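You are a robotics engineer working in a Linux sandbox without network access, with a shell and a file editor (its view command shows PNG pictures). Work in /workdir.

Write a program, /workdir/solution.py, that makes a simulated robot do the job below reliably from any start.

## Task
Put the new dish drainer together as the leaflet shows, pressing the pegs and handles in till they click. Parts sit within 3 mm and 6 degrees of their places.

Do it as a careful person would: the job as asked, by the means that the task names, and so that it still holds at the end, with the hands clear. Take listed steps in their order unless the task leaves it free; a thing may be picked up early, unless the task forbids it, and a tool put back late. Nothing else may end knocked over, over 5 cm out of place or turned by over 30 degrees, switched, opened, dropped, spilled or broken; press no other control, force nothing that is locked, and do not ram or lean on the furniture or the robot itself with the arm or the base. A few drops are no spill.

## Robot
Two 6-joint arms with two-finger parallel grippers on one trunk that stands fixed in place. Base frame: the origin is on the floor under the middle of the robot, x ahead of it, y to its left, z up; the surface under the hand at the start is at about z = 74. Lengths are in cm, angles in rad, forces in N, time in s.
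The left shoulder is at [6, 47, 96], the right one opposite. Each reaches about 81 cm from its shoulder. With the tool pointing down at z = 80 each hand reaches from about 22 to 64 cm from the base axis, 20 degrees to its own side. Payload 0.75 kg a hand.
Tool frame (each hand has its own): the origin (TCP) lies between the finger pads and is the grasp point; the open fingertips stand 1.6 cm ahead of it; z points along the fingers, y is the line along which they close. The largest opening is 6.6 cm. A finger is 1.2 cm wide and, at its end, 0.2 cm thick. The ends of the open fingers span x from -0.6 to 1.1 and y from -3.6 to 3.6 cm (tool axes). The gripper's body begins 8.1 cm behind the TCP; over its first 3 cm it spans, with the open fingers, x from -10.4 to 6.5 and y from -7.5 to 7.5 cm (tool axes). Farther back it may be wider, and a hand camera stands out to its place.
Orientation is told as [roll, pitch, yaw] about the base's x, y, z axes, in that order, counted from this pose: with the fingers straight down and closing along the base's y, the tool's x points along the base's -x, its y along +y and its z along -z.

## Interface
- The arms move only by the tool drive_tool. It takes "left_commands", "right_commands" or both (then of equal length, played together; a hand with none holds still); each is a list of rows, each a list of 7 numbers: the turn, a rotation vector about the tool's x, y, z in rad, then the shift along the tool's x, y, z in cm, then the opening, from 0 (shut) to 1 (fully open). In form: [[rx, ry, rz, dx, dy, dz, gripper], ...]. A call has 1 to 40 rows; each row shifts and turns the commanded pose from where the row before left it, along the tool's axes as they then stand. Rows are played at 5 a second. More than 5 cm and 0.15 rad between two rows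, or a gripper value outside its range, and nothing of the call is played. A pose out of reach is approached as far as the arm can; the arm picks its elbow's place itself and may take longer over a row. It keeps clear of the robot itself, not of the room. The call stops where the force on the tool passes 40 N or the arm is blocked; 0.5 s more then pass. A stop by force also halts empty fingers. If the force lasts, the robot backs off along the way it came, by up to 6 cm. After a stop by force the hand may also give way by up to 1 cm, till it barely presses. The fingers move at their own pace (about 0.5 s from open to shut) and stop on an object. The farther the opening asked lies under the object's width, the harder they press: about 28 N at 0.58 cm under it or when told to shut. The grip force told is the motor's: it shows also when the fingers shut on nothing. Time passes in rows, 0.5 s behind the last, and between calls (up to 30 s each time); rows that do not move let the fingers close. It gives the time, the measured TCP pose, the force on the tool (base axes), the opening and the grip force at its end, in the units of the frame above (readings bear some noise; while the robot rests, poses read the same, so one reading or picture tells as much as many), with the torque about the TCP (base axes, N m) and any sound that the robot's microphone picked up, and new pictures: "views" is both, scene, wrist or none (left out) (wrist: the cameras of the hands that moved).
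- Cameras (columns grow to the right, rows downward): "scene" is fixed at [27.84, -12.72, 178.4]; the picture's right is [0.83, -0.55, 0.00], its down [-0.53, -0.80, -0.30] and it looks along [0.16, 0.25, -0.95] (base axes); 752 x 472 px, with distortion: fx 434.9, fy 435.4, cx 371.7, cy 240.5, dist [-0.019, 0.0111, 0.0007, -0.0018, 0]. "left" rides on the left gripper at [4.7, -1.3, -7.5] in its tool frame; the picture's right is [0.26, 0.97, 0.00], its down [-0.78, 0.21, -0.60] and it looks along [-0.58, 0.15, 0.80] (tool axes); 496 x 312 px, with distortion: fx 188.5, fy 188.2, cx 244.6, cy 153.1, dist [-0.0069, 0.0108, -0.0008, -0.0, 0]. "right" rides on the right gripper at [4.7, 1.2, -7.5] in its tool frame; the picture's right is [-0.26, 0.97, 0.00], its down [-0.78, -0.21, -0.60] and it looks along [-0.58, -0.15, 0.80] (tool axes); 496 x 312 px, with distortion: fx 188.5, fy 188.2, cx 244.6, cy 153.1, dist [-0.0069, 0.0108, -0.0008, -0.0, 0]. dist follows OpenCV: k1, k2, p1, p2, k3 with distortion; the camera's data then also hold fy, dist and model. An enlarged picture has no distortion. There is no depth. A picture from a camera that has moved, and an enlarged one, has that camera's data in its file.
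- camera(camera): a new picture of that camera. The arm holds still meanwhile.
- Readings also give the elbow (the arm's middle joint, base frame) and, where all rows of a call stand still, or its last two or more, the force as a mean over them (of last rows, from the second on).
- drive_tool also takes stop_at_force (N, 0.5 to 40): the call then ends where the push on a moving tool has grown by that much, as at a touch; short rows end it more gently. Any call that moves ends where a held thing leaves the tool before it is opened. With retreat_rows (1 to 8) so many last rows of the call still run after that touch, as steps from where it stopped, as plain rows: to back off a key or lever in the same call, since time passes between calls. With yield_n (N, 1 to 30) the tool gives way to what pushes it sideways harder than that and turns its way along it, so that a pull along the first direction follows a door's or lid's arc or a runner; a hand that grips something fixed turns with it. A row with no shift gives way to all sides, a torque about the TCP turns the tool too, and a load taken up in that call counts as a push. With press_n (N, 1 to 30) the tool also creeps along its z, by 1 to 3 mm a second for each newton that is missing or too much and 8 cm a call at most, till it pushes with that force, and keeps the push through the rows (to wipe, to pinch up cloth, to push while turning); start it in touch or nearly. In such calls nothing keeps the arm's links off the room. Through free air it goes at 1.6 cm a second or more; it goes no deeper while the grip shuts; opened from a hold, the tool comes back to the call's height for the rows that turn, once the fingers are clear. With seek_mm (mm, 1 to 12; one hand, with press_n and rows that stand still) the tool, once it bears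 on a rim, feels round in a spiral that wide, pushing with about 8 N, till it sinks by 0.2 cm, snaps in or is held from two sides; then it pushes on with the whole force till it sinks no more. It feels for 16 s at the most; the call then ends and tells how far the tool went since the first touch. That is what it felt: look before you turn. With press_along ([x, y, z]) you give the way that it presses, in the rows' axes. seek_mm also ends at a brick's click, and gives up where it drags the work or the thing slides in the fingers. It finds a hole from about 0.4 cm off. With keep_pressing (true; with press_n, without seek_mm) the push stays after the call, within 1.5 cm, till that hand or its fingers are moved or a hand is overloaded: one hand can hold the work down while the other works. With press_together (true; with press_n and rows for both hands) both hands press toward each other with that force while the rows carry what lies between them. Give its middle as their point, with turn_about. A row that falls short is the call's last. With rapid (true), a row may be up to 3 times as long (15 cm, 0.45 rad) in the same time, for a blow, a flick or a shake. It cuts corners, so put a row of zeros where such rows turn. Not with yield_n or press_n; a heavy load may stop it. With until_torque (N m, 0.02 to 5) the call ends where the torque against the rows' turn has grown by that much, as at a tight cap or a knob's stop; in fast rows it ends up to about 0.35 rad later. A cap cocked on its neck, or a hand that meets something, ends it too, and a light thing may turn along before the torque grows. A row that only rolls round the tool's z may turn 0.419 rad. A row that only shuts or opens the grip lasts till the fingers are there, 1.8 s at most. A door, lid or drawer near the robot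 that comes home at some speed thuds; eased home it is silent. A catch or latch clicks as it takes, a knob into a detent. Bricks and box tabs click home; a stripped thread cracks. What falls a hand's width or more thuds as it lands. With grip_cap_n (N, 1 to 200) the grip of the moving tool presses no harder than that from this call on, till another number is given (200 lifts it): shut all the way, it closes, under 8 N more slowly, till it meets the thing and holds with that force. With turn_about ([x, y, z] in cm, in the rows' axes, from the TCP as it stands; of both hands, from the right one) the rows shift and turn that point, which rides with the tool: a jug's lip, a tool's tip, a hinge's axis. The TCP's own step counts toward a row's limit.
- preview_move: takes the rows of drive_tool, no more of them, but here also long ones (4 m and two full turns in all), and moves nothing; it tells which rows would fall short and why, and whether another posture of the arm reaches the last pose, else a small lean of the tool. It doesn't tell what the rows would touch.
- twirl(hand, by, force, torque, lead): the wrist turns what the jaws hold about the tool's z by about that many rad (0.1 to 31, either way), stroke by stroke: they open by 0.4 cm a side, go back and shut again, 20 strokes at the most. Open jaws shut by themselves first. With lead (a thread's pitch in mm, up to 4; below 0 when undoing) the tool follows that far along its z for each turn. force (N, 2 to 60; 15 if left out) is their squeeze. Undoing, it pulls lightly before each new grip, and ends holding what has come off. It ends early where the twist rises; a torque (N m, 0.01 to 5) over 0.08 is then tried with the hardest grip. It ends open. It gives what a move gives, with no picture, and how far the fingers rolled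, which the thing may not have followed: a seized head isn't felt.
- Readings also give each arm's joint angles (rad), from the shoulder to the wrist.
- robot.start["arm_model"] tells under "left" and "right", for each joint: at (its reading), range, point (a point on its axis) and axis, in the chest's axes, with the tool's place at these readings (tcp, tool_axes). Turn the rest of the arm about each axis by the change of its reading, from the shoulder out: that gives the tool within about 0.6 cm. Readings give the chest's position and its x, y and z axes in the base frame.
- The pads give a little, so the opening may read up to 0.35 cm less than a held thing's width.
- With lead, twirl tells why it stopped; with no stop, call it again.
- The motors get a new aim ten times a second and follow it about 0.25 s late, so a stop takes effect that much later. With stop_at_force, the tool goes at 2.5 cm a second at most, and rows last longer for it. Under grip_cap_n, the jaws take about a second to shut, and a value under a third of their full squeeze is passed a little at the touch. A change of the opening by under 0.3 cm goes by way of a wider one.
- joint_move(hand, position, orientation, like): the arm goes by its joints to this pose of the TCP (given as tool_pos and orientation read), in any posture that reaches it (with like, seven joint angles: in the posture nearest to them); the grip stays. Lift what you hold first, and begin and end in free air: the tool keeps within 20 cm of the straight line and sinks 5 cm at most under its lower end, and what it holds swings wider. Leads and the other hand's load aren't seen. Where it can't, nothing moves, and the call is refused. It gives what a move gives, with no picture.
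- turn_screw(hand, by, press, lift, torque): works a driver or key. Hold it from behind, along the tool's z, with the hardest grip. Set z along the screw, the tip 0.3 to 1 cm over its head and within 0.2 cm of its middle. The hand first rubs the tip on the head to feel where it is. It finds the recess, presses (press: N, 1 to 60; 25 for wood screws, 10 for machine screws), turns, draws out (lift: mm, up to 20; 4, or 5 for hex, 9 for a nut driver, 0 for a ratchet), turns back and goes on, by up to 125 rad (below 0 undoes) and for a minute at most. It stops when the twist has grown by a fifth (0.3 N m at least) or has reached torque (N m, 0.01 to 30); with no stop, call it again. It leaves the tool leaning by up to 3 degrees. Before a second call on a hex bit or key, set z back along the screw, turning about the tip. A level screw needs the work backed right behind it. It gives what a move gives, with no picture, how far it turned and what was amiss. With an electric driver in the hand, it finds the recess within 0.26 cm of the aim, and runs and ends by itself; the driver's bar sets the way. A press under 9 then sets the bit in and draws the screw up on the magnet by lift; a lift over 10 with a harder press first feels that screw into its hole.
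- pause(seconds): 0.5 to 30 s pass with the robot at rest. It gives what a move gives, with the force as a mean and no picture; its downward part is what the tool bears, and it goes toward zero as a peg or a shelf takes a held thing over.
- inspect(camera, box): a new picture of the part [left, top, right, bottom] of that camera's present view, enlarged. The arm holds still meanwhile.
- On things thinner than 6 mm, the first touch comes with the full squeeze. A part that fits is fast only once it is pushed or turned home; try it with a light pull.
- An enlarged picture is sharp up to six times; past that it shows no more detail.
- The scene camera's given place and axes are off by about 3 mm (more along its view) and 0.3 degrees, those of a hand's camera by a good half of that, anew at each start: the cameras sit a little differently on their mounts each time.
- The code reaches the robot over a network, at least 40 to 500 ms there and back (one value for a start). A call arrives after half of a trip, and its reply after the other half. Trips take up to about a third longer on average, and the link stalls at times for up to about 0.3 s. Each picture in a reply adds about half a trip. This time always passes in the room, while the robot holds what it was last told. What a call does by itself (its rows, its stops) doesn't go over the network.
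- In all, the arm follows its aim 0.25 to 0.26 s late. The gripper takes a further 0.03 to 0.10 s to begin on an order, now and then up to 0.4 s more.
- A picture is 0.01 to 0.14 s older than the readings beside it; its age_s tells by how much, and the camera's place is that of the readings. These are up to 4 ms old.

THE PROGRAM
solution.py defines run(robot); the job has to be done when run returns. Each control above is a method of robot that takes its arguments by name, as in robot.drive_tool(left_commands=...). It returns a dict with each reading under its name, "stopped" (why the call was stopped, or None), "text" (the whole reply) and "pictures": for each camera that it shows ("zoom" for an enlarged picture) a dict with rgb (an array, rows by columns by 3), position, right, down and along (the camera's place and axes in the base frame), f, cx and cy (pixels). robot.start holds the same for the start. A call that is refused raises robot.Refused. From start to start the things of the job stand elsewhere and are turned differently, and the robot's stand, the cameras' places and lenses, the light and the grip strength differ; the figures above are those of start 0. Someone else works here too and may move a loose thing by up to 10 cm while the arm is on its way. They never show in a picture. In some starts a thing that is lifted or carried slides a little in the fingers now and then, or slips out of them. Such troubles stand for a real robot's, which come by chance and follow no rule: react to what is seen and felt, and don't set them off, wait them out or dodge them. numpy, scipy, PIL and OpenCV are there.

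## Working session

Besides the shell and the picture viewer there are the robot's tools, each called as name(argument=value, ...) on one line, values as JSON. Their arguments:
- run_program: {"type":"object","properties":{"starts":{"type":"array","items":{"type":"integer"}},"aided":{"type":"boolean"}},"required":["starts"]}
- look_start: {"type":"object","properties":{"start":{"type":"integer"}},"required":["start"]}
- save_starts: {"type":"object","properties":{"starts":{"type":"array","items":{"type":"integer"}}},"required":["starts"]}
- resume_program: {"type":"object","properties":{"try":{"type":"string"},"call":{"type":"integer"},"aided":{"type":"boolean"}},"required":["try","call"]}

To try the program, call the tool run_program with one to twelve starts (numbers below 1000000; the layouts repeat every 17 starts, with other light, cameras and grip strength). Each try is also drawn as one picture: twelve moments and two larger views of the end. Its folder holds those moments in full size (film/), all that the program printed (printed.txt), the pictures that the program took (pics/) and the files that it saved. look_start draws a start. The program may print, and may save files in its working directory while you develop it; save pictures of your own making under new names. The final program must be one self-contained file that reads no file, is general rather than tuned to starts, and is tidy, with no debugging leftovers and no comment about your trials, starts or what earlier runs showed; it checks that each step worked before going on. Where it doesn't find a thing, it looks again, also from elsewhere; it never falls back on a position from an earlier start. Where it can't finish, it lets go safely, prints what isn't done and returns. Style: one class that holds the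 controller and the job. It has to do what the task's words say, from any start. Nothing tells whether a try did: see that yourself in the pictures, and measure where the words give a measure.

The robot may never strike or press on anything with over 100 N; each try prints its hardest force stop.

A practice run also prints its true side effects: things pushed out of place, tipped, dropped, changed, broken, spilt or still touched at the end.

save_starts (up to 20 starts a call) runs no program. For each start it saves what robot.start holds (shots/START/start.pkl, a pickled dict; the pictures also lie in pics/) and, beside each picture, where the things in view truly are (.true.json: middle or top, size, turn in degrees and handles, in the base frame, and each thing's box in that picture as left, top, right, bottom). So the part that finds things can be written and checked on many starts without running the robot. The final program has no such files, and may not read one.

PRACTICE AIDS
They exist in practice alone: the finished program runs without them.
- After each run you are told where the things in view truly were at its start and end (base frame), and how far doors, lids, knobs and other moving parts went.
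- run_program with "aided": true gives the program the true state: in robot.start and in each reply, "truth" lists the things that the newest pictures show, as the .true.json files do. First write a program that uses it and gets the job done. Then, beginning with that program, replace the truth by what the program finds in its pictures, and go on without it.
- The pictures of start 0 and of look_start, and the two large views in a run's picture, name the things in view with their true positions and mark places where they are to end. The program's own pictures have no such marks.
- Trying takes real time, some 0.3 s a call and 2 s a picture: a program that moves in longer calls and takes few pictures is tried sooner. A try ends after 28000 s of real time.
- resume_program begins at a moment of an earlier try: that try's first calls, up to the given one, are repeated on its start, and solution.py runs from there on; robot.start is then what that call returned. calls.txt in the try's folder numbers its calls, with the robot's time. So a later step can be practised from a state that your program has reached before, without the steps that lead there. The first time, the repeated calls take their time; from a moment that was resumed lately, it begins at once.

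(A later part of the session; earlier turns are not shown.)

```bash
cd /workdir; cat dev/f_job.py
```

```text
# ---------------------------------------------------------------- the job

WRIST_BOX = [90, 0, 406, 199]
# The empty hand comes over a thing with its TCP at this height.
HOVER_Z = TABLE_Z + 14.2
# Where a part's foot is slid over the rim of its socket: first across the part, then round a spiral.
SEARCH = [(0, 0), (0, 0.22), (0, -0.22)] + [((0.22 + 0.018 * k) * math.sin(k), -(0.22 + 0.018 * k) * math.cos(k)) for k in range(1, 16)]
# Where there is no other room to turn the base, it may push a tray this far from where that first stood.
NUDGE = 2.4
CLICKING, ARCHES = ("handle", "peg"), ("tall", "low", "handle")


class DrainerJob:
    """Puts the drainer together. A step that does not work out raises RuntimeError."""

    def __init__(self, robot):
        self.robot, self.state, self.snapped = robot, robot.start, False
        self.arms = {}
        for hand in SHOULDER:
            read = self.read(hand)
            self.arms[hand] = SimpleNamespace(aim=read, opening=FULL_OPENING, sag=np.zeros(6), skew=np.zeros(6), parked=False,
                                              mount=inverse(read) @ make_view(robot.start["pictures"][hand]).T)
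        self.dishes, self.tray_homes, self.edge, self.open_ground, self.bare_table = {}, None, None, None, None
        # A part's host is a dish, a hand or None for the table; "at" is its pose there.
        starts = [(kind, tray, flat(x, y, FLOOR_Z)) for tray in HOLDERS for kind, x, y in HOLDERS[tray]] + [("cup", None, None)] * 2
        self.parts = [SimpleNamespace(kind=kind, host=host, at=at, seat=None, tried={hand: np.zeros(len(GRASPS[kind][1])) for hand in SHOULDER})
                      for kind, host, at in starts]
        self.filled, self.troubles, self.drags = [], 0, 0

    # ------------------------------------------------------------ moving

    def read(self, hand):
        return tool_pose(self.state[hand + "_tool_pos"], self.state[hand + "_orientation"])

    def skewed(self, hand, T, sign=1):
        """From poses as the motors read them to the true ones, or back."""
        turn = flat(0, 0, 0, bearing(hand, T.reshape(-1, 4, 4).mean(0)))[:3, :3]
        return moved(T, sign * (self.arms[hand].skew.reshape(2, 3) @ turn.T).ravel())

    def tool(self, hand):
        return self.skewed(hand, self.read(hand))

    def effort(self, hand, tools, lift, margin=0.0):
        """What it costs the arm to come down to these poses from so high above them."""
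        reads = self.skewed(hand, tools, -1)
        costs, near = strain(hand, lifted(reads, lift), margin), reads[..., 0, 3] < 31
        costs[near] += 50 * (body_gap(reads[near]) < 0)
        return costs

    def listen(self, reply):
        self.snapped |= any(word in reply["text"] for word in ("snap", "click"))
        self.note("", reply=reply)
        return reply

    def drive(self, hand, aims):
        """Plays the aims with the hand's present opening."""
        arm = self.arms[hand]
        aims = [pose_of(hand, joints_of(hand, T)) for T in aims]
        rows = rows_through([arm.aim, *aims], arm.opening)
        for first in range(0, len(rows), 40):
            self.state = self.listen(self.robot.drive_tool(**{hand + "_commands": rows[first:first + 40]}, views="none"))
            if self.state["stopped"]:
                arm.aim = self.read(hand)
                raise RuntimeError(f"the {hand} arm was stopped: {self.state['stopped']}")
            if "out of reach" in self.state["text"]:
                arm.aim = self.resting_aim(hand)
                raise RuntimeError(f"the {hand} arm fell short")
        arm.aim = aims[-1]

    def track(self, hand, targets, pace, load=0.0):
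        """Aims that take the tool on straight lines through true poses, leading each joint by its play, and the last joint angles."""
        arm = self.arms[hand]
        corners = [self.read(hand)] + [self.skewed(hand, T, -1) for T in targets]
        q, side, aims = joints_of(hand, corners[0]), np.zeros(6), []
        for A, B in zip(corners, corners[1:]):
            for T in line(hand, A, B, pace):
                goal = joints_of(hand, T)
                turning = np.abs(goal - q) > 0.0008
                side, q = np.where(turning, np.sign(goal - q), side), np.where(turning, goal, q)
                aims.append(pose_of(hand, goal - arm.sag + load + play(goal) * side))
        return aims, goal

    def go(self, hand, *targets, pace=3.5, learn=0.0):
        """Through the poses. After a way through free air, this share of what is missing is put down to the joints' sag."""
        arm = self.arms[hand]
        aims, goal = self.track(hand, targets, pace)
        self.drive(hand, aims + aims[-1:] * 2 + [pose_of(hand, goal - arm.sag)])
        arm.sag += learn * np.clip(joints_of(hand, self.read(hand)) - goal, -0.02, 0.02)

    def settle(self, hand, target, point=(0, 0, 0), within=0.2):
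        """Brings this point of the tool right over its place. Each joint comes from the side that a way down would take."""
        arm = self.arms[hand]
        for gain in (0.8, 0.5, 0.4, 0.3):
            aims, goal = self.track(hand, [target], 1.2)
            lead = play(goal) * np.where(joints_of(hand, lifted(pose_of(hand, goal), -1)) - goal > -0.0008, 1, -1)
            back, forth, middle = (pose_of(hand, goal - arm.sag + share * lead) for share in (-1.1, 1, 0))
            self.drive(hand, aims[:-1] + [back] * 3 + [forth] * 3 + [middle])
            arm.sag += gain * np.clip(joints_of(hand, self.read(hand)) - goal, -0.02, 0.02)
            miss = carry(self.tool(hand), point) - carry(target, point)
            self.note("settle", miss)
            if math.hypot(*miss[:2]) < within and abs(miss[2]) < 0.3:
                break

    def bear(self, hand, force, over):
        """Slides the tool, level, to over that pose while it bears down with this force; tells how far it sank."""
        height = self.tool(hand)[2, 3]
        target = lifted(over, height - over[2, 3])
        q = joints_of(hand, self.skewed(hand, target, -1))
        torque = joint_rates(hand, q)[2] * -force / 100
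        slide, _ = self.track(hand, [target], 0.15, torque / STIFFNESS)
        down = pose_of(hand, q - self.arms[hand].sag + play(q) * np.clip(torque / 0.2, -1, 1) + torque / STIFFNESS)
        self.drive(hand, slide + slide[-1:] + [down] * 3)
        return height - self.tool(hand)[2, 3]

    def resting_aim(self, hand):
        return pose_of(hand, joints_of(hand, self.read(hand)) - self.arms[hand].sag)

    def relax(self, hand):
        self.drive(hand, [self.resting_aim(hand)] * 3)

    def set_opening(self, hand, opening):
        self.arms[hand].opening = opening
        self.drive(hand, [self.arms[hand].aim] * 3)
        return self.state[hand + "_opening"]

    def rise(self, hand):
        """Straight up till the hand and what it holds are over everything, gently at first."""
        T, part = self.tool(hand), self.held(hand)
        way = TABLE_Z + FLOOR_Z + CARRY - self.place_of(part)[2, 3] if part else HOVER_Z - T[2, 3]
        if way > 0.5:
            first, _ = self.track(hand, [lifted(T, min(way, 2.4))], 0.6)
            rest, goal = self.track(hand, [lifted(T, way)], 1.6)
            self.drive(hand, first + rest[1:] + rest[-1:] + [pose_of(hand, goal - self.arms[hand].sag)])

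    def gate(self, hand, x, y, z):
        """A pose on the hand's own side, with the wrist unturned."""
        place = x, math.copysign(y, SHOULDER[hand][1]), z
        return tool_pose(place, (0, 0, bearing(hand, pose(place))))

    def park(self, hand):
        """Takes the hand out of the scene camera's view and the other hand's way."""
        if not self.arms[hand].parked:
            self.rise(hand)
            self.go(hand, lifted(self.tool(hand), 1.5), self.gate(hand, 27, 26, 103), self.gate(hand, 12, 19, 102), self.gate(hand, -2, 21, 100))
            self.arms[hand].parked = True

    def travel(self, hand, T):
        """Over everything to a pose that is itself high enough."""
        arm = self.arms[hand]
        for other in SHOULDER.keys() - {hand}:
            self.park(other)
        self.rise(hand)
        gates = [self.gate(hand, 12, 19, 102), self.gate(hand, 27, 26, 103)] if arm.parked else [lifted(self.tool(hand), 1.5)]
        arm.parked = False
        self.go(hand, *gates, lifted(T, 2.0), T, learn=0.7)

    # ------------------------------------------------------------ seeing

    def held(self, hand):
        return next((part for part in self.parts if part.host == hand), None)

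    def place_of(self, part):
        if part.host in SHOULDER:
            return self.tool(part.host) @ part.at
        return self.dishes[part.host] @ part.at if part.host else part.at

    def standing(self, *but):
        """The parts (kind, pose) that stand on the table or in a dish."""
        return [(p.kind, self.place_of(p)) for p in self.parts if p.host not in SHOULDER and p.at is not None and not any(p is q for q in but)]

    def group(self, host):
        return [(host, self.dishes[host], -1)] + [(p.kind, self.place_of(p), 1.15) for p in self.parts if p.host == host]

    def look(self, camera, box=None):
        rows, columns, _ = self.robot.start["pictures"][camera]["rgb"].shape
        box = np.clip(box or [0, 0, columns, rows], 0, [columns, rows] * 2).astype(int).tolist()
        return make_view(self.listen(self.robot.inspect(camera=camera, box=box))["pictures"]["zoom"])

    def scene_zoom(self, point, half):
        whole = make_view(self.robot.start["pictures"]["scene"])
        middle, depth = project(whole, point)
        return self.look("scene", [*(middle - half * whole.f / depth), *(middle + half * whole.f / depth)])

    def wrist_view(self, hand, box=WRIST_BOX):
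        """A view of the hand's camera, in which a held part has been located."""
        arm, part, opening = self.arms[hand], self.held(hand), self.state[hand + "_opening"]
        view = self.look(hand, box)
        view.read = view.T @ inverse(arm.mount)
        view.tool = self.skewed(hand, view.read)
        view.T = view.tool @ arm.mount
        if part:
            self.check_grip(hand)
            view.fingers = arm.mount, opening
            self.locate_held(view, part)
            view.fingers = None
            view.hidden |= grown(silhouette(view, part.kind, view.tool @ part.at), 2)
        hide_fingers(view, view.tool, opening)
        return view

    def table_views(self, missing):
        """Views of the table: from the scene camera, then from each free hand held high, set right by the dishes that are not missing."""
        for hand in SHOULDER:
            self.park(hand)
        view = self.look("scene")
        for hand in SHOULDER:
            hide_arm(view, hand, self.read(hand), self.state[hand + "_elbow"])
        yield view
        for hand, y in [(hand, y) for hand in ("right", "left") if not self.held(hand) for y in (22, 46)]:
            self.travel(hand, flat(30, math.copysign(y, SHOULDER[hand][1]), 101) @ TOOL_DOWN)
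            view = self.wrist_view(hand, None)
            things = [thing for name in self.dishes if name not in missing for thing in self.group(name)]
            if things:
                self.orient(hand, view, things, True)
            yield view

    def survey(self):
        """Finds the base, the trays, the loose cups and the free ground."""
        dishes, cups, scene = ["base", *HOLDERS], [part for part in self.parts if not part.host], None
        for view in self.table_views(dishes):
            masks = colours(view)
            scene = scene or (view, masks)
            self.edge = self.edge or table_edge(view, masks)
            for name in list(dishes):
                contents = [(p.kind, p.at) for p in self.parts if p.host == name]
                T, score = find_dish(view, masks, name, contents, [self.dishes[name]] if name in self.dishes else [])
                self.note("survey", name, score, T[:2, 3], math.degrees(yaw_of(T)))
                if score > 0.33:
                    self.dishes[name] = T
                if score > 0.33 or not (contents or name == "base"):
                    dishes.remove(name)
            if cups and not dishes:
                cups = self.find_cups(view, masks, cups, view is scene[0])
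            self.note("view", view=view)
            if not cups and not dishes:
                break
        else:
            raise RuntimeError(f"not in sight: {', '.join(dishes + [cup.kind for cup in cups])}")
        self.tray_homes = self.tray_homes or [self.dishes[tray] for tray in HOLDERS]
        self.open_ground, self.bare_table = ground(*scene, self.standing() + list(self.dishes.items()), self.edge)

    def find_cups(self, view, masks, cups, zoom):
        """Gives these cups the places of the cups that the view shows; tells which are left over."""
        others, found = [(kind, T, -1) for kind, T in self.standing(*cups)], []
        for x, y in cup_guesses(view, masks):
            inside = [name for name, T in self.dishes.items() if (np.abs(carry(inverse(T), (x, y, 0))[:2]) < SHAPES[name].edges[:, :2].max(0) - 1.5).all()]
            if "base" not in inside and x > self.edge:
                fits = [fit_flat(view, "cup", [], flat(x, y, TABLE_Z + FLOOR_Z * bool(inside), yaw), others, 1.5, 0.2) for yaw in (0, 0.52, 1.05)]
                found.append(max(fits, key=lambda fit: fit[1]))
        cups = list(cups)
        for T, score in sorted(found, key=lambda fit: -fit[1]):
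            if cups and score > 0.35 and all(math.dist(T[:2, 3], P[:2, 3]) > 5 for kind, P in self.standing(*cups) if kind == "cup"):
                cup = cups.pop(int(np.argmin([0 if cup.at is None else math.dist(cup.at[:2, 3], T[:2, 3]) for cup in cups])))
                cup.at = fit_flat(self.scene_zoom(T[:3, 3] + 5 * UP, 10), "cup", [], T, others, 0.6, 0.2, 4)[0] if zoom else T
                self.note("survey cup", score, cup.at[:3, 3], math.degrees(yaw_of(cup.at)))
        return cups

    def locate_held(self, view, part):
        """Finds how the part lies in the fingers: about as it was gripped, unless the view plainly shows that it has slid."""
        frame = view.tool @ pose((0.25, 0, 0.7))
        slides = grid(span(0.6, 0.15), [0], span(1.05, 0.15), [0], span(0.15, 0.03), [0])
        slides = (slides.reshape(-1, 3) @ frame[:3, :3].T).reshape(-1, 6)
        slid, slid_score = register(view, [(part.kind, view.tool @ part.at, -1)], (), frame, [0.5, 0.15, 0.6, 0.05, 0.08, 0.02], slides, 3)
        kept, score = register(view, [(part.kind, view.tool @ part.gripped, -1)], (), frame, [0.12, 0.12, 0.1, 0.03, 0.02, 0.02])
        slid, kept = inverse(view.tool) @ slid @ view.tool @ part.at, inverse(view.tool) @ kept @ view.tool @ part.gripped
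        self.note("held", score, step_between(part.gripped, kept), slid_score, step_between(part.gripped, slid))
        if slid_score > max(0.35, score + (0.15 if part.kind in CLICKING and not part.pressed else 0.05)):
            part.at = slid
        elif score > 0.3:
< truncated lines 271-356 >
...h)
            self.relax(hand)
            self.go(hand, lifted(self.tool(hand), 2.6 - self.offset(part, place)[2]), pace=0.5)
        raise RuntimeError(f"the {part.kind} does not go in")

    def feel_in(self, hand, part, host, place, middle):
        """Lowers the part and slides it over the socket's rim till it sinks in; tells whether it is home."""
        self.snapped, drift, level = False, np.zeros(2), None
        self.go(hand, self.aim(part, place, 0.8, middle), pace=0.3)
        self.note("down", self.offset(part, place), self.truth(part, place))
        for aside in middle + SEARCH:
            for _ in range(3):
                sunk = self.bear(hand, 3, self.aim(part, place, 0, aside - drift))
                here = self.offset(part, place)
                self.note("touch", aside, here, self.truth(part, place))
                if sunk < 0.1 or here[2] < 0.7:
                    break
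            if level is None:
                level = math.inf if part.kind == "peg" else max(0.8, here[2] - 0.3)
            if self.snapped or here[2] < level:
                if self.press_home(hand, part, host, place, aside):
                    return True
                here = self.offset(part, place)
                if abs(here[4]) > 0.04 or math.hypot(*here[:2]) > 0.9:
                    return False
                level = here[2] - 0.25
            drift = np.clip(drift + 0.5 * (here[:2] - aside), -0.3, 0.3)
        return False

    def press_home(self, hand, part, host, place, aside):
        """Presses the part down; tells whether it has clicked or, if it is one that doesn't, is seen to sit on the socket's floor."""
        clicks = part.kind in CLICKING and host == "base"
        height = self.offset(part, place)[2]
        if not clicks and height > 0.2:
            self.go(hand, self.aim(part, place, max(-0.1, height - 0.6), aside), pace=0.25)
        for force in (6, 9, 12, 15, 18) if clicks else (4, 6, 8):
            if self.snapped:
                break
            sunk = self.bear(hand, force, self.aim(part, place, 0, aside))
            here = self.offset(part, place)
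            self.note("push", force, here, self.truth(part, place))
            if math.hypot(*here[:2]) > 0.9 or (not clicks and here[2] < 0.25 and sunk < 0.15) or (force > 10 and here[2] > 0.9):
                break
        self.relax(hand)
        if self.snapped:
            return True
        part.pressed = True
        self.sight(hand, self.group(host))
        here = self.offset(part, place)
        self.note("seated", here, self.truth(part, place))
        return not clicks and here[2] < 0.4 and math.hypot(*here[:2]) < 0.6 and abs(here[4]) < 0.07

    def stand(self, hand, part, place):
        """Lowers the held part till it stands at this place."""
        self.travel(hand, self.aim(part, place, CARRY + FLOOR_Z))
        self.wrist_view(hand)
        self.go(hand, self.aim(part, place, CARRY + FLOOR_Z), self.aim(part, place, 2.5), pace=1.5, learn=0.7)
        self.settle(hand, self.aim(part, place, 1.5), part.at[:3, 3], 0.4)
        self.go(hand, self.aim(part, place, 0.3), pace=0.4)
        for _ in range(8):
            if self.bear(hand, 4, self.aim(part, place, 0)) < 0.08:
                break
        self.relax(hand)
        self.note("stood", self.offset(part, place))

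    def put(self, hand, part, host, place):
        """Puts the held part at this place, in a dish or on the table, and lets go of it."""
        if host:
            self.insert(hand, part, host, place)
            at = inverse(self.dishes[host]) @ place
        else:
            self.stand(hand, part, place)
            T = self.place_of(part)
            at = flat(*T[:2, 3], place[2, 3], yaw_of(T))
        self.set_opening(hand, GRIP[part.kind][3 if host == "base" else 2])
        part.host, part.at = host, at
        self.rise(hand)

    def grasp_costs(self, hand, part, tools, opening):
        return self.effort(hand, tools, CARRY) + crowding(tools, opening, balls_of(self.standing(part)))

    def choose(self, part, places):
        """The cheapest way to take the part to the place given for each hand: its cost, the hand, the grasp and its style."""
        (poses, styles), options = GRASPS[part.kind], []
        for hand, place in places.items():
            picks = self.grasp_costs(hand, part, self.place_of(part) @ poses, GRIP[part.kind][2])
            totals = styles + part.tried[hand] + picks.min(1) + self.grasp_costs(hand, part, place @ poses, GRIP[part.kind][3]).min(1)
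            style = np.argmin(totals)
            options.append((totals[style], hand, poses[style, np.argmin(picks[style])], style))
        return min(options, key=lambda option: option[0])

    def best_turn(self, hand, part, place):
        """The cost of bringing the held part to the place, and the turn of the place that suits the hand best."""
        count = GRASPS[part.kind][0].shape[1]
        places = np.array([place @ flat(0, 0, 0, 2 * math.pi * k / count) for k in range(count)])
        costs = self.grasp_costs(hand, part, places @ inverse(part.at), GRIP[part.kind][3])
        return costs.min(), places[np.argmin(costs)]

    def fit(self, seat, part):
        """Fetches this part, or any of the right kind, and seats it."""
        places = dict.fromkeys(SHOULDER, self.dishes["base"] @ seat_pose(seat))
        parts = [part] if part else [p for p in self.parts if p.kind == seat[0] and p.host != "base"]
        cost, hand, G, style, part = min([(*self.choose(p, places), p) for p in parts], key=lambda option: option[0])
        self.note("FIT", seat, hand, cost, tilt_of(G @ TOOL_DOWN))
        if cost > 12:
            raise RuntimeError(f"the {part.kind} cannot be taken to its seat")
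        part.seat = seat
        part.tried[hand][style] += 0.7
        self.pick(hand, part, G)
        self.deliver(hand, part)

    def deliver(self, hand, part):
        """Seats the held part. Where that is out of reach, or has failed twice, the part goes back."""
        part.rounds += 1
        cost, place = self.best_turn(hand, part, self.dishes["base"] @ seat_pose(part.seat)) if part.seat else (NEVER, None)
        if cost > 14 or part.rounds > 2:
            host, at = part.home
            self.put(hand, part, host, self.best_turn(hand, part, self.dishes[host] @ at if host else at)[1])
            return
        things = self.group("base")
        self.put(hand, part, "base", place)
        self.filled.append(part.seat)
        self.troubles = self.drags = 0
        self.devcheck(hand, part, things)

    def set_aside(self, cup, course):
        """Stands a cup on free ground, on the table or in the pegs' tray, out of the way of the drags to come."""
        drags, tray = [move for move in course if move.path], self.dishes["peg_tray"]
        rims = [gaps_to(self.dishes[name], (14.5, 11.5), 1.8) for name in HOLDERS]
        holders = [gaps_to(tray @ flat(x, y, 0), HOLDER[kind][:2], 0) for kind, x, y in HOLDERS["peg_tray"]]
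        room = np.maximum(np.min([self.bare_table - 1.5, *rims], axis=0), np.min([-rims[1] - 0.3, self.bare_table, *holders], axis=0))
        for T in [self.dishes["base"]] + [T for move in drags for T in move.path]:
            room = np.minimum(room, gaps_to(T, (17, 11.5), 1.65) - 1.5 * (rims[1] > 0))
        cells = grid(MAP_X, MAP_Y)
        spots = [((T @ move.hold[0])[:2, 3], 9) for move in drags for T in move.path]
        for point, radius in spots + [(T[:2, 3], 5 if kind == "cup" else 2) for kind, T in self.standing(cup)]:
            room = np.minimum(room, np.linalg.norm(cells - point, axis=1).reshape(room.shape) - radius)
        options = []
        for hand in SHOULDER:
            far = np.linalg.norm(cells - SHOULDER[hand][:2], axis=1).reshape(room.shape)
            worth = np.minimum(room, 6.5) - 0.02 * np.abs(far - 38) - 9 * ((far > 60) | (far < 26) | (np.abs(MAP_Y) > 56))
            x, y, _ = peaks(worth[None], 1, 0)[0]
            place = flat(x, y, TABLE_Z + FLOOR_Z * (at_cells(rims[1], np.array([x, y])) < 0), yaw_of(tray))
            cost, _, G, _ = self.choose(cup, {hand: place})
            options.append((cost + 3 * max(0, 4.5 - worth.max()) ** 2, hand, G, place))
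        cost, hand, G, place = min(options, key=lambda option: option[0])
        self.note("ASIDE", hand, cost, cup.at[:2, 3], place[:2, 3])
        if cost > 12:
            raise RuntimeError("there is no room to set a cup aside")
        cup.seat = None
        self.pick(hand, cup, G)
        self.put(hand, cup, None, self.best_turn(hand, cup, place)[1])

    def drag(self, hand, hold, path):
        """Slides the base along the path."""
        G, width, _ = hold
        arm = self.arms[hand]
        self.come_over(hand, self.dishes["base"] @ G, self.group("base"), width + 1.35, 3.6)
        self.settle(hand, lifted(self.dishes["base"] @ G, 2.4), within=0.25)
        self.settle(hand, self.dishes["base"] @ G)
        try:
            found = self.set_opening(hand, 0)
            self.note("hold", found, width, self.state[hand + "_grip_force"])
            if abs(found - width) > 0.45:
                raise RuntimeError("the fingers missed the base")
            tools = [lifted(T @ G, 0.1) for T in path[1:]]
            self.go(hand, *tools, pace=0.9)
            for _ in range(2):
                miss = step_between(self.tool(hand), tools[-1]) * [1, 1, 0, 0, 0, 1]
                self.note("dragged", miss, self.state[hand + "_opening"], self.truth(None, None))
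                if not 0.6 < math.hypot(*miss[:2]) + 15 * abs(miss[5]) < 4:
                    break
                self.drive(hand, [moved(arm.aim, miss * k / 3) for k in (1, 2, 3, 3, 3)])
        finally:
            self.relax(hand)
            T = self.tool(hand) @ inverse(G)
            self.dishes["base"] = flat(*T[:2, 3], TABLE_Z, yaw_of(T))
            self.set_opening(hand, width + 1.0)
            self.rise(hand)

    # ------------------------------------------------------------ planning

    def plan(self):
        """The drags of the base and the seatings that finish the job, in the leaflet's order."""
        loose, trays = [p for p in self.parts if p.host != "base"], [self.dishes[tray] for tray in HOLDERS]
        cups = [p for p in loose if p.kind == "cup"]
        gaps = np.min([self.open_ground] + [gaps_to(T, (14.5, 11.5), 1.8) for T in trays], axis=0)
        bounds = np.min([self.open_ground + 0.6] + [gaps_to(T, (14.5, 11.5), 1.8) + NUDGE for T in self.tray_homes], axis=0)
        near_cups = np.min([np.full(gaps.shape, 99.0)] + [gaps_to(cup.at, (2.6, 2.6), 0.6) for cup in cups], axis=0)
        lattice = base_lattice(self.dishes["base"], gaps, bounds, near_cups, self.edge)
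        heights = height_map(balls_of([(p.kind, self.place_of(p)) for p in loose if p.host]), trays)
        margins, reaches = np.where(np.arange(len(lattice.poses)) == lattice.here, 0, 0.7), {}

        def reach(hand, seat):
            if (hand, seat) not in reaches:
                places = lattice.poses @ seat_pose(seat)
                near = (np.linalg.norm(places[:, :2, 3] - SHOULDER[hand][:2], axis=1) < 73) & (places[:, 0, 3] > self.edge + 0.5)
                bases, tools = lattice.poses[near], seat_pose(seat) @ GRASPS[seat[0]][0]
                costs = self.effort(hand, bases[:, None, None] @ tools, CARRY, margins[near, None, None]) if near.any() else np.zeros((0, *tools.shape[:2]))
                for k in np.ndindex(tools.shape[:2]):
                    able = costs[(..., *k)] < 6
                    costs[(able, *k)] += 3 * bumps(bases[able], tools[k], GRIP[seat[0]][3], heights)
                reaches[hand, seat] = near, costs
            return reaches[hand, seat]

        def seating(seat, part, done):
            kind, costs = seat[0], np.full(len(lattice.poses), NEVER)
            poses, styles = GRASPS[kind]
            crowd = crowding(seat_pose(seat) @ poses, GRIP[kind][3], balls_of([(other[0], seat_pose(other)) for other in done]))
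            sources = np.array([self.place_of(p) for p in ([part] if part else loose) if p.kind == kind])
            for hand in SHOULDER:
                picks = styles + self.effort(hand, sources[:, None, None] @ poses, CARRY).min(2).mean(0)
                if picks.min() < 8:
                    near, puts = reach(hand, seat)
                    costs[near] = np.minimum(costs[near], (puts + crowd + picks[:, None]).min((1, 2)))
            return np.where(costs < 10, costs, NEVER) + lattice.unease

        steps = []
        for kind in dict.fromkeys(seat[0] for seat in SEATS if seat not in self.filled):
            seats = [seat for seat in SEATS if seat[0] == kind and seat not in self.filled]
            parts = [cups, cups[::-1]] if kind == "cup" else [[None] * len(seats)]
            steps.append([list(zip(order, those)) for order in (seats, seats[::-1]) for those in parts])
        course, total = cheapest_course(lattice, hold_graph(lattice, heights, self.effort), steps, self.filled, seating, 1.5 * self.drags)
        self.note("PLAN", total, len(lattice.poses), *[(m.hand, m.hold[0][:2, 3], m.hold[2], m.path[-1][:2, 3], math.degrees(yaw_of(m.path[-1]))) if m.path else m.seat[0] + str(SEATS.index(m.seat)) for m in course])
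        if not course:
            raise RuntimeError("no place for the base brings its seats within reach")
        return course

    def in_the_way(self, cup, move):
        balls = balls_of([(cup.kind, cup.at)])
        return any(at_cells(gaps_to(T, (17, 11.5), 1.65), cup.at[:2, 3]) < 4.6 or clearance(T @ move.hold[0], FULL_OPENING, balls) < 1.2 for T in move.path)

    def follow(self, course):
        """Does the course up to and with its first drag."""
        for k, move in enumerate(course):
            if not move.path:
                self.fit(move.seat, move.part)
                if move.seat not in self.filled:
                    raise RuntimeError(f"the {move.seat[0]} had to go back")
                continue
            for cup in [p for p in self.parts if not p.host]:
                if self.in_the_way(cup, move):
                    self.set_aside(cup, course[k:])
            self.drag(move.hand, move.hold, move.path)
            self.drags += 1
            return

    def run(self):
        while len(self.filled) < len(SEATS) and self.troubles < 6:
            try:
                self.survey()
                loaded = [hand for hand in SHOULDER if self.held(hand)]
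                for hand in loaded:
                    self.check_grip(hand)
                    self.deliver(hand, self.held(hand))
                if not loaded:
                    self.follow(self.plan())
            except (RuntimeError, self.robot.Refused) as trouble:
                print(trouble)
                self.note("TROUBLE", str(trouble))
                self.troubles += 1
        for hand in SHOULDER:
            self.park(hand)
        self.note("END", len(self.filled), self.verdict())


def run(robot):
    DrainerJob(robot).run()
```

```bash
cd /workdir; sed -n 268,360p dev/f_job.py
```

```text
        if slid_score > max(0.35, score + (0.15 if part.kind in CLICKING and not part.pressed else 0.05)):
            part.at = slid
        elif score > 0.3:
            part.at = kept

    def orient(self, hand, view, things, wide):
        """Finds how the hand truly stands from where its view shows these things; tells whether they were seen there."""
        for steps in [None][wide:] + [grid([0], [0], [0], span(0.14, 0.014), span(0.14, 0.014), span(0.12, 0.03))]:
            E, score = register(view, things, (), pose(view.T[:3, 3]), [1.5, 1.5, 1.0, 0.06, 0.06, 0.06], steps)
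            if score > 0.55:
                break
        skew = step_between(view.read, inverse(E) @ view.tool).reshape(2, 3) @ flat(0, 0, 0, bearing(hand, view.read))[:3, :3]
        self.note("hand", things[0][0], score, skew.ravel(), view=view)
        if score < (0.45 if wide and not self.troubles else 0.33) or np.linalg.norm(skew[0]) > 3.5 or np.linalg.norm(skew[1]) > 0.2:
            return False
        view.tool, view.T, self.arms[hand].skew = inverse(E) @ view.tool, inverse(E) @ view.T, skew.ravel()
        return True

    def sight(self, hand, things, wide=False):
        """A view of the hand's camera, by which the hand has been set right against these things."""
        view = self.wrist_view(hand)
        if not self.orient(hand, view, things, wide):
            raise RuntimeError(f"the {things[0][0]} is not where it was")
        return view

    # ------------------------------------------------------------ handling

    def check_grip(self, hand):
        part = self.held(hand)
        if abs(self.state[hand + "_opening"] - GRIP[part.kind][1]) > 0.4:
            raise RuntimeError(f"the {part.kind} is not in the fingers")

    def come_over(self, hand, T, things, opening, height):
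        """Brings the open hand to this height over T by the sight of these things; gives the last view."""
        self.rise(hand)
        self.arms[hand].opening = opening
        high = lifted(T, HOVER_Z - T[2, 3])
        self.travel(hand, high)
        self.sight(hand, things, wide=True)
        self.go(hand, high, lifted(T, height), pace=1.6, learn=0.5)
        return self.sight(hand, things)

    def pick(self, hand, part, G):
        kind, P = part.kind, self.place_of(part)
        clear = SHAPES[kind].balls[:, 2].max() - GRIP[kind][0] + 1.3
        view = self.come_over(hand, P @ G, self.group(part.host) if part.host else [(kind, P, 0.8)], GRIP[kind][2], clear + 1.4)
        if part.host:
            E, score = register(view, [(kind, P, 1.15)], (), P, [0.1, 0.1, 0.02, 0.02, 0.02, 0.02])
            self.note("part", score, step_between(P, E @ P))
            if score < 0.3:
                raise RuntimeError(f"the {kind} is not in its holder")
            P = E @ P
        self.settle(hand, lifted(P @ G, clear + 0.8), within=0.3)
        self.settle(hand, P @ G)
        at = inverse(self.tool(hand)) @ P
        width = self.set_opening(hand, 0)
        self.note("grip", width, self.state[hand + "_grip_force"])
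        if abs(width - GRIP[kind][1]) > 0.4:
            self.set_opening(hand, GRIP[kind][2])
            raise RuntimeError(f"the fingers missed the {kind}")
        at[1, 3] -= carry(at, GRIP[kind][0] * UP)[1]
        part.home = part.host, part.at
        part.host, part.at, part.gripped, part.pressed, part.rounds = hand, at, at, False, 0
        self.rise(hand)

    def aim(self, part, place, height, aside=(0, 0)):
        """The tool's pose that holds the part so high over the place, and so far aside in the place's axes."""
        return place @ pose((*aside, height)) @ inverse(part.at)

    def offset(self, part, place):
        """How the part lies off the place, in the place's axes."""
        return step_between(np.eye(4), inverse(place) @ self.place_of(part))

    def insert(self, hand, part, host, place):
        """Sets the held part into the dish's socket at this place, and presses it home."""
        self.travel(hand, self.aim(part, place, CARRY))
        self.sight(hand, self.group(host), wide=True)
        self.go(hand, self.aim(part, place, CARRY), self.aim(part, place, 3.0), pace=1.5, learn=0.5)
        middle = np.zeros(2)
        for attempt in range(4):
            self.sight(hand, self.group(host))
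            self.settle(hand, self.aim(part, place, 1.75, middle), part.at[:3, 3], 0.12)
            self.note("over", attempt, self.offset(part, place), self.truth(part, place))
            if self.feel_in(hand, part, host, place, middle):
                self.note("RESULT", part.kind, attempt)
                return
            pitch = self.offset(part, place)[4]
            if part.kind in ARCHES and abs(pitch) > 0.04:
                middle[0] += 0.15 * np.sign(pitch)
            self.relax(hand)
            self.go(hand, lifted(self.tool(hand), 2.6 - self.offset(part, place)[2]), pace=0.5)
        raise RuntimeError(f"the {part.kind} does not go in")
```

```bash
cd /workdir; cat dev/a_geom.py dev/b_model.py
```

```text
import math
from types import SimpleNamespace

import cv2
import numpy as np
from scipy.sparse import csr_matrix
from scipy.sparse.csgraph import dijkstra
from scipy.spatial.transform import Rotation

# ---------------------------------------------------------------- rigid motions

UP = np.array([0.0, 0.0, 1.0])
TOOL_DOWN = np.diag([-1.0, 1.0, -1.0, 1.0])


def pose(place=(0, 0, 0), turn=(0, 0, 0)):
    """4 x 4 pose from a place and a rotation vector."""
    T = np.eye(4)
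    T[:3, :3] = cv2.Rodrigues(np.asarray(turn, float))[0]
    T[:3, 3] = place
    return T


def flat(x, y, z, yaw=0.0):
    return pose((x, y, z), (0, 0, yaw))


def inverse(T):
    out = np.eye(4)
    out[:3, :3] = T[:3, :3].T
    out[:3, 3] = -T[:3, :3].T @ T[:3, 3]
    return out


def carry(T, points):
    return np.asarray(points, float) @ T[:3, :3].T + T[:3, 3]


def turn_of(T):
    return Rotation.from_matrix(T[:3, :3]).as_rotvec()


def yaw_of(T):
    return math.atan2(T[1, 0], T[0, 0])


def tilt_of(T):
    return math.acos(min(1.0, max(-1.0, T[2, 2])))


def wrap(angle, period=2 * math.pi):
    return (angle + period / 2) % period - period / 2


def unit(v):
    return v / np.maximum(np.linalg.norm(v, axis=-1, keepdims=True), 1e-9)


def moved(T, step):
    """T, or each of an array of poses, shifted by step[:3] and turned about its own origin by step[3:], in the outer axes."""
    out = T.copy()
    out[..., :3, :3] = pose(turn=step[3:])[:3, :3] @ T[..., :3, :3]
    out[..., :3, 3] += step[:3]
    return out


def step_between(A, B):
    """The step with which moved() takes A to B."""
    return np.r_[B[:3, 3] - A[:3, 3], turn_of(B @ inverse(A))]


def lifted(T, height, aside=(0, 0)):
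    out = T.copy()
    out[..., :3, 3] += [*aside, height]
    return out


# ---------------------------------------------------------------- shapes

# An edge is sought in one of these picture channels.
LIGHT, RED, TEAL, GLOW, PALE = range(5)
# Shades of faces, darkest first; only their order counts.
WALL, TOP, FLOOR, BRIM = 1, 2, 3, 4


def ring(hx, hy, radius, spacing):
    """Points and outward normals round a rounded rectangle of these half sizes."""
    points, normals = [], []
    for k in range(4):
        along, out = (hx, hy) if k % 2 else (hy, hx)
        n = np.array([math.cos(k * math.pi / 2), math.sin(k * math.pi / 2)])
        t = np.array([-n[1], n[0]])
        half = along - radius
        if half > 0.05:
            count = max(2, round(2 * half / spacing))
            for s in (np.arange(count) + 0.5) / count * 2 - 1:
                points.append(out * n + s * half * t)
                normals.append(n)
        if radius > 0.05:
            count = max(4, round(radius * math.pi / 2 / spacing))
            for a in (np.arange(count) + 0.5) / count * math.pi / 2:
                m = math.cos(a) * n + math.sin(a) * t
                points.append((out - radius) * n + half * t + radius * m)
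                normals.append(m)
    pad = np.zeros((len(points), 1))
    return np.hstack([points, pad]), np.hstack([normals, pad])


def swept(size, profile, at=(0, 0), outline=None, crease=LIGHT, spacing=0.4):
    """Edge samples of a cross-section swept round a rounded rectangle.

    profile: corners (inset, height, shade of the face that follows), from the outside inward.
    The first and the last one only give the direction of the faces beside them.
    A row of the result: point, tangent, two face normals, the two ways off the edge along these
    faces, their shades, convex or not, channel of the outline (-1: by shade), channel of the crease.
    """
    rows = []
    for before, (inset, z, shade), after in zip(profile, profile[1:], profile[2:]):
        points, n = ring(size[0] - inset, size[1] - inset, max(size[2] - inset, 0), spacing)
        a = unit(np.array([inset - before[0], z - before[1]]))
        b = unit(np.array([after[0] - inset, after[1] - z]))
        tags = [before[2], shade, a[0] * b[1] < a[1] * b[0], -1 if outline is None else outline, crease]
        rows.append(np.hstack([points + [at[0], at[1], z], np.cross(UP, n),
                               a[1] * n + a[0] * UP, b[1] * n + b[0] * UP,
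                               a[0] * n - a[1] * UP, b[1] * UP - b[0] * n, np.tile(tags, (len(n), 1))]))
    return np.vstack(rows)


def rod(path, radius, channel, spacing=0.25):
    """Samples along a round rod: centre, tangent, radius, channel of its outline."""
    path = np.asarray(path, float)
    run = np.r_[0, np.cumsum(np.linalg.norm(np.diff(path, axis=0), axis=1))]
    marks = np.concatenate([np.linspace(a, b, max(1, round((b - a) / spacing)), endpoint=False) for a, b in zip(run, run[1:])] + [run[-1:]])
    centres = np.column_stack([np.interp(marks, run, path[:, k]) for k in range(3)])
    radii = np.interp(marks, run[[0, -1]], np.broadcast_to(radius, 2))
    return np.column_stack([centres, unit(np.gradient(centres, axis=0)), radii, np.full(len(marks), channel)])


def block(hx, hy, radius, low, high):
    """Corners of a convex upright block."""
    rim = ring(hx, hy, max(radius, 0.06), 50)[0]
    return np.vstack([rim + low * UP, rim + high * UP])


def walls(size, thick, high, at=(0, 0)):
    """The four walls round a rectangle as boxes (low corner, high corner)."""
    hx, hy = size[:2]
    spans = [(-hx, -hy, thick - hx, hy), (hx - thick, -hy, hx, hy), (-hx, -hy, hx, thick - hy), (-hx, hy - thick, hx, hy)]
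    return [[x0 + at[0], y0 + at[1], 0, x1 + at[0], y1 + at[1], high] for x0, y0, x1, y1 in spans]


def shape(edges, rods=(), blocks=(), boxes=()):
    """edges and rods show in pictures, blocks and boxes hide what lies behind them, balls are kept clear of."""
    edges, rods = np.vstack(edges), np.vstack([np.zeros((0, 8)), *rods])
    high = edges[edges[:, 2] > 5, :3][::3]
    balls = np.vstack([rods[::2, [0, 1, 2, 6]], np.column_stack([high, np.zeros(len(high))])])
    return SimpleNamespace(edges=edges, rods=rods, blocks=list(blocks), boxes=np.reshape(boxes, (-1, 6)), balls=balls)


def dish_shape(size, high, sockets):
    """A shallow dish with a rim, and with bevelled sockets (place, half sizes) on its floor."""
    rim = [(0, 0, TOP), (0, high, BRIM), (RIM, high, TOP), (RIM, FLOOR_Z, FLOOR)]
    profile = [(-1, FLOOR_Z, FLOOR), (0, FLOOR_Z, WALL), (0, MOUTH_Z, TOP), (0.21, MOUTH_Z, TOP),
               (0.38, MOUTH_Z - 0.17, WALL), (0.38, FLOOR_Z, FLOOR), (0.5, FLOOR_Z, FLOOR)]
    edges, boxes = [swept(size, rim, outline=LIGHT)], walls(size, RIM, high)
    for at, half in sockets:
        edges.append(swept(half, profile, at, spacing=0.2 if half[2] else 0.4))
        if not half[2]:
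            boxes += walls(half, 0.38, MOUTH_Z - 0.17, at)
    return shape(edges, boxes=boxes)


def arch_shape(length, height, radius, spread, shoulder, bend, channel):
    """A hoop or a handle: a bent rod on a bar. It runs along x; the origin is under the bar's middle."""
    start, corner = np.array([spread, 0, 1.42]), np.array([shoulder, 0, height - radius])
    a, b = corner + bend * unit(start - corner), corner - [bend, 0, 0]
    half = [start] + [(1 - s) ** 2 * a + 2 * s * (1 - s) * corner + s * s * b for s in np.linspace(0, 1, 19)]
    path = half + [p * [-1, 1, 1] for p in half[::-1]]
    size = (length / 2, 0.6, 0)
    bar = swept(size, [(0.4, 0, TOP), (0, 0, TOP), (0, 1.42, TOP), (0.4, 1.42, TOP)], outline=channel, spacing=0.25)
    return shape([bar], [rod(path, radius, channel)], [block(*size, 0, 1.42)])


def peg_shape():
    collar = swept((0.88,) * 3, [(0.4, 1.25, TOP), (0, 1.25, TOP), (0, 1.74, TOP), (0.2, 2.0, TOP)], outline=PALE, spacing=0.12)
    cap = swept((0.6,) * 3, [(0, 5, TOP), (0, 9.1, TOP), (0.08, 9.27, TOP), (0.25, 9.35, TOP), (0.55, 9.35, TOP)], outline=PALE, spacing=0.15)
    return shape([collar, cap], [rod([(0, 0, 2.2), (0, 0, 8.9)], (0.68, 0.6), PALE)],
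                 [block(0.88, 0.88, 0.88, 1.25, 1.74), block(0.5, 0.5, 0.5, 0, 1.25)])


def cup_shape():
    profile = [(0.4, 0, WALL), (0.15, 0, WALL), (0, 0.15, WALL), (0, 9.47, TOP), (0.25, 9.47, WALL), (0.25, 5, WALL)]
    corners = [rod([(x, y, 0.3), (x, y, 9.3)], 0.6, RED) for x in (-2, 2) for y in (-2, 2)]
    return shape([swept((2.6, 2.6, 0.6), profile, outline=RED, crease=GLOW, spacing=0.25)], corners, [block(2.6, 2.6, 0.6, 0.1, 9.5)])


TABLE_Z, FLOOR_Z, MOUTH_Z, RIM = 74.0, 0.4, 1.6, 0.27
QUARTER = math.pi / 2

# Where the parts go, in the leaflet's order: kind, place on the base (x toward the cups) and turn.
SEATS = ([("tall", -11.8 + 2.9 * k, 4.2, QUARTER) for k in range(3)] + [("low", -11.8 + 2.9 * k, 4.2, QUARTER) for k in range(3, 6)]
         + [("cup", 9.5, y, 0) for y in (0.2, 7.2)] + [("handle", x, 0, QUARTER) for x in (-15.2, 15.2)]
         + [("peg", x, -7.2, 0) for x in (-10.8, -3.6, 3.6, 10.8)])
SOCKET = dict(tall=(1.0, 5.6, 0), low=(1.0, 5.6, 0), cup=(3.01, 3.01, 0), handle=(1.0, 4.4, 0), peg=(0.95, 0.95, 0.95))

# Where the packing trays hold them.
HOLDERS = dict(hoop_tray=[("tall" if (x > 0) == (y != 0) else "low", x, y) for x in (-7, 7) for y in (-7, 0, 7)],
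               peg_tray=[("handle", 6, y) for y in (-2, -8)] + [("peg", -10.5, y) for y in (-7.5, -2.5, 2.5, 7.5)])
HOLDER = dict(tall=(5.68, 1.06, 0), low=(5.68, 1.06, 0), handle=(4.47, 1.06, 0), peg=(0.94, 0.94, 0.94))

SHAPES = dict(base=dish_shape((17, 11.5, 1.65), 2.22, [((x, y), SOCKET[kind]) for kind, x, y, _ in SEATS]),
              tall=arch_shape(10.4, 9.28, 0.35, 4.58, 2.8, 1.05, RED), low=arch_shape(10.4, 6.5, 0.35, 4.58, 2.8, 1.0, TEAL),
              handle=arch_shape(8.0, 6.45, 0.47, 3.45, 3.12, 1.15, PALE), peg=peg_shape(), cup=cup_shape(),
              **{tray: dish_shape((14.5, 11.5, 1.8), 1.3, [((x, y), HOLDER[kind]) for kind, x, y in held]) for tray, held in HOLDERS.items()})
```

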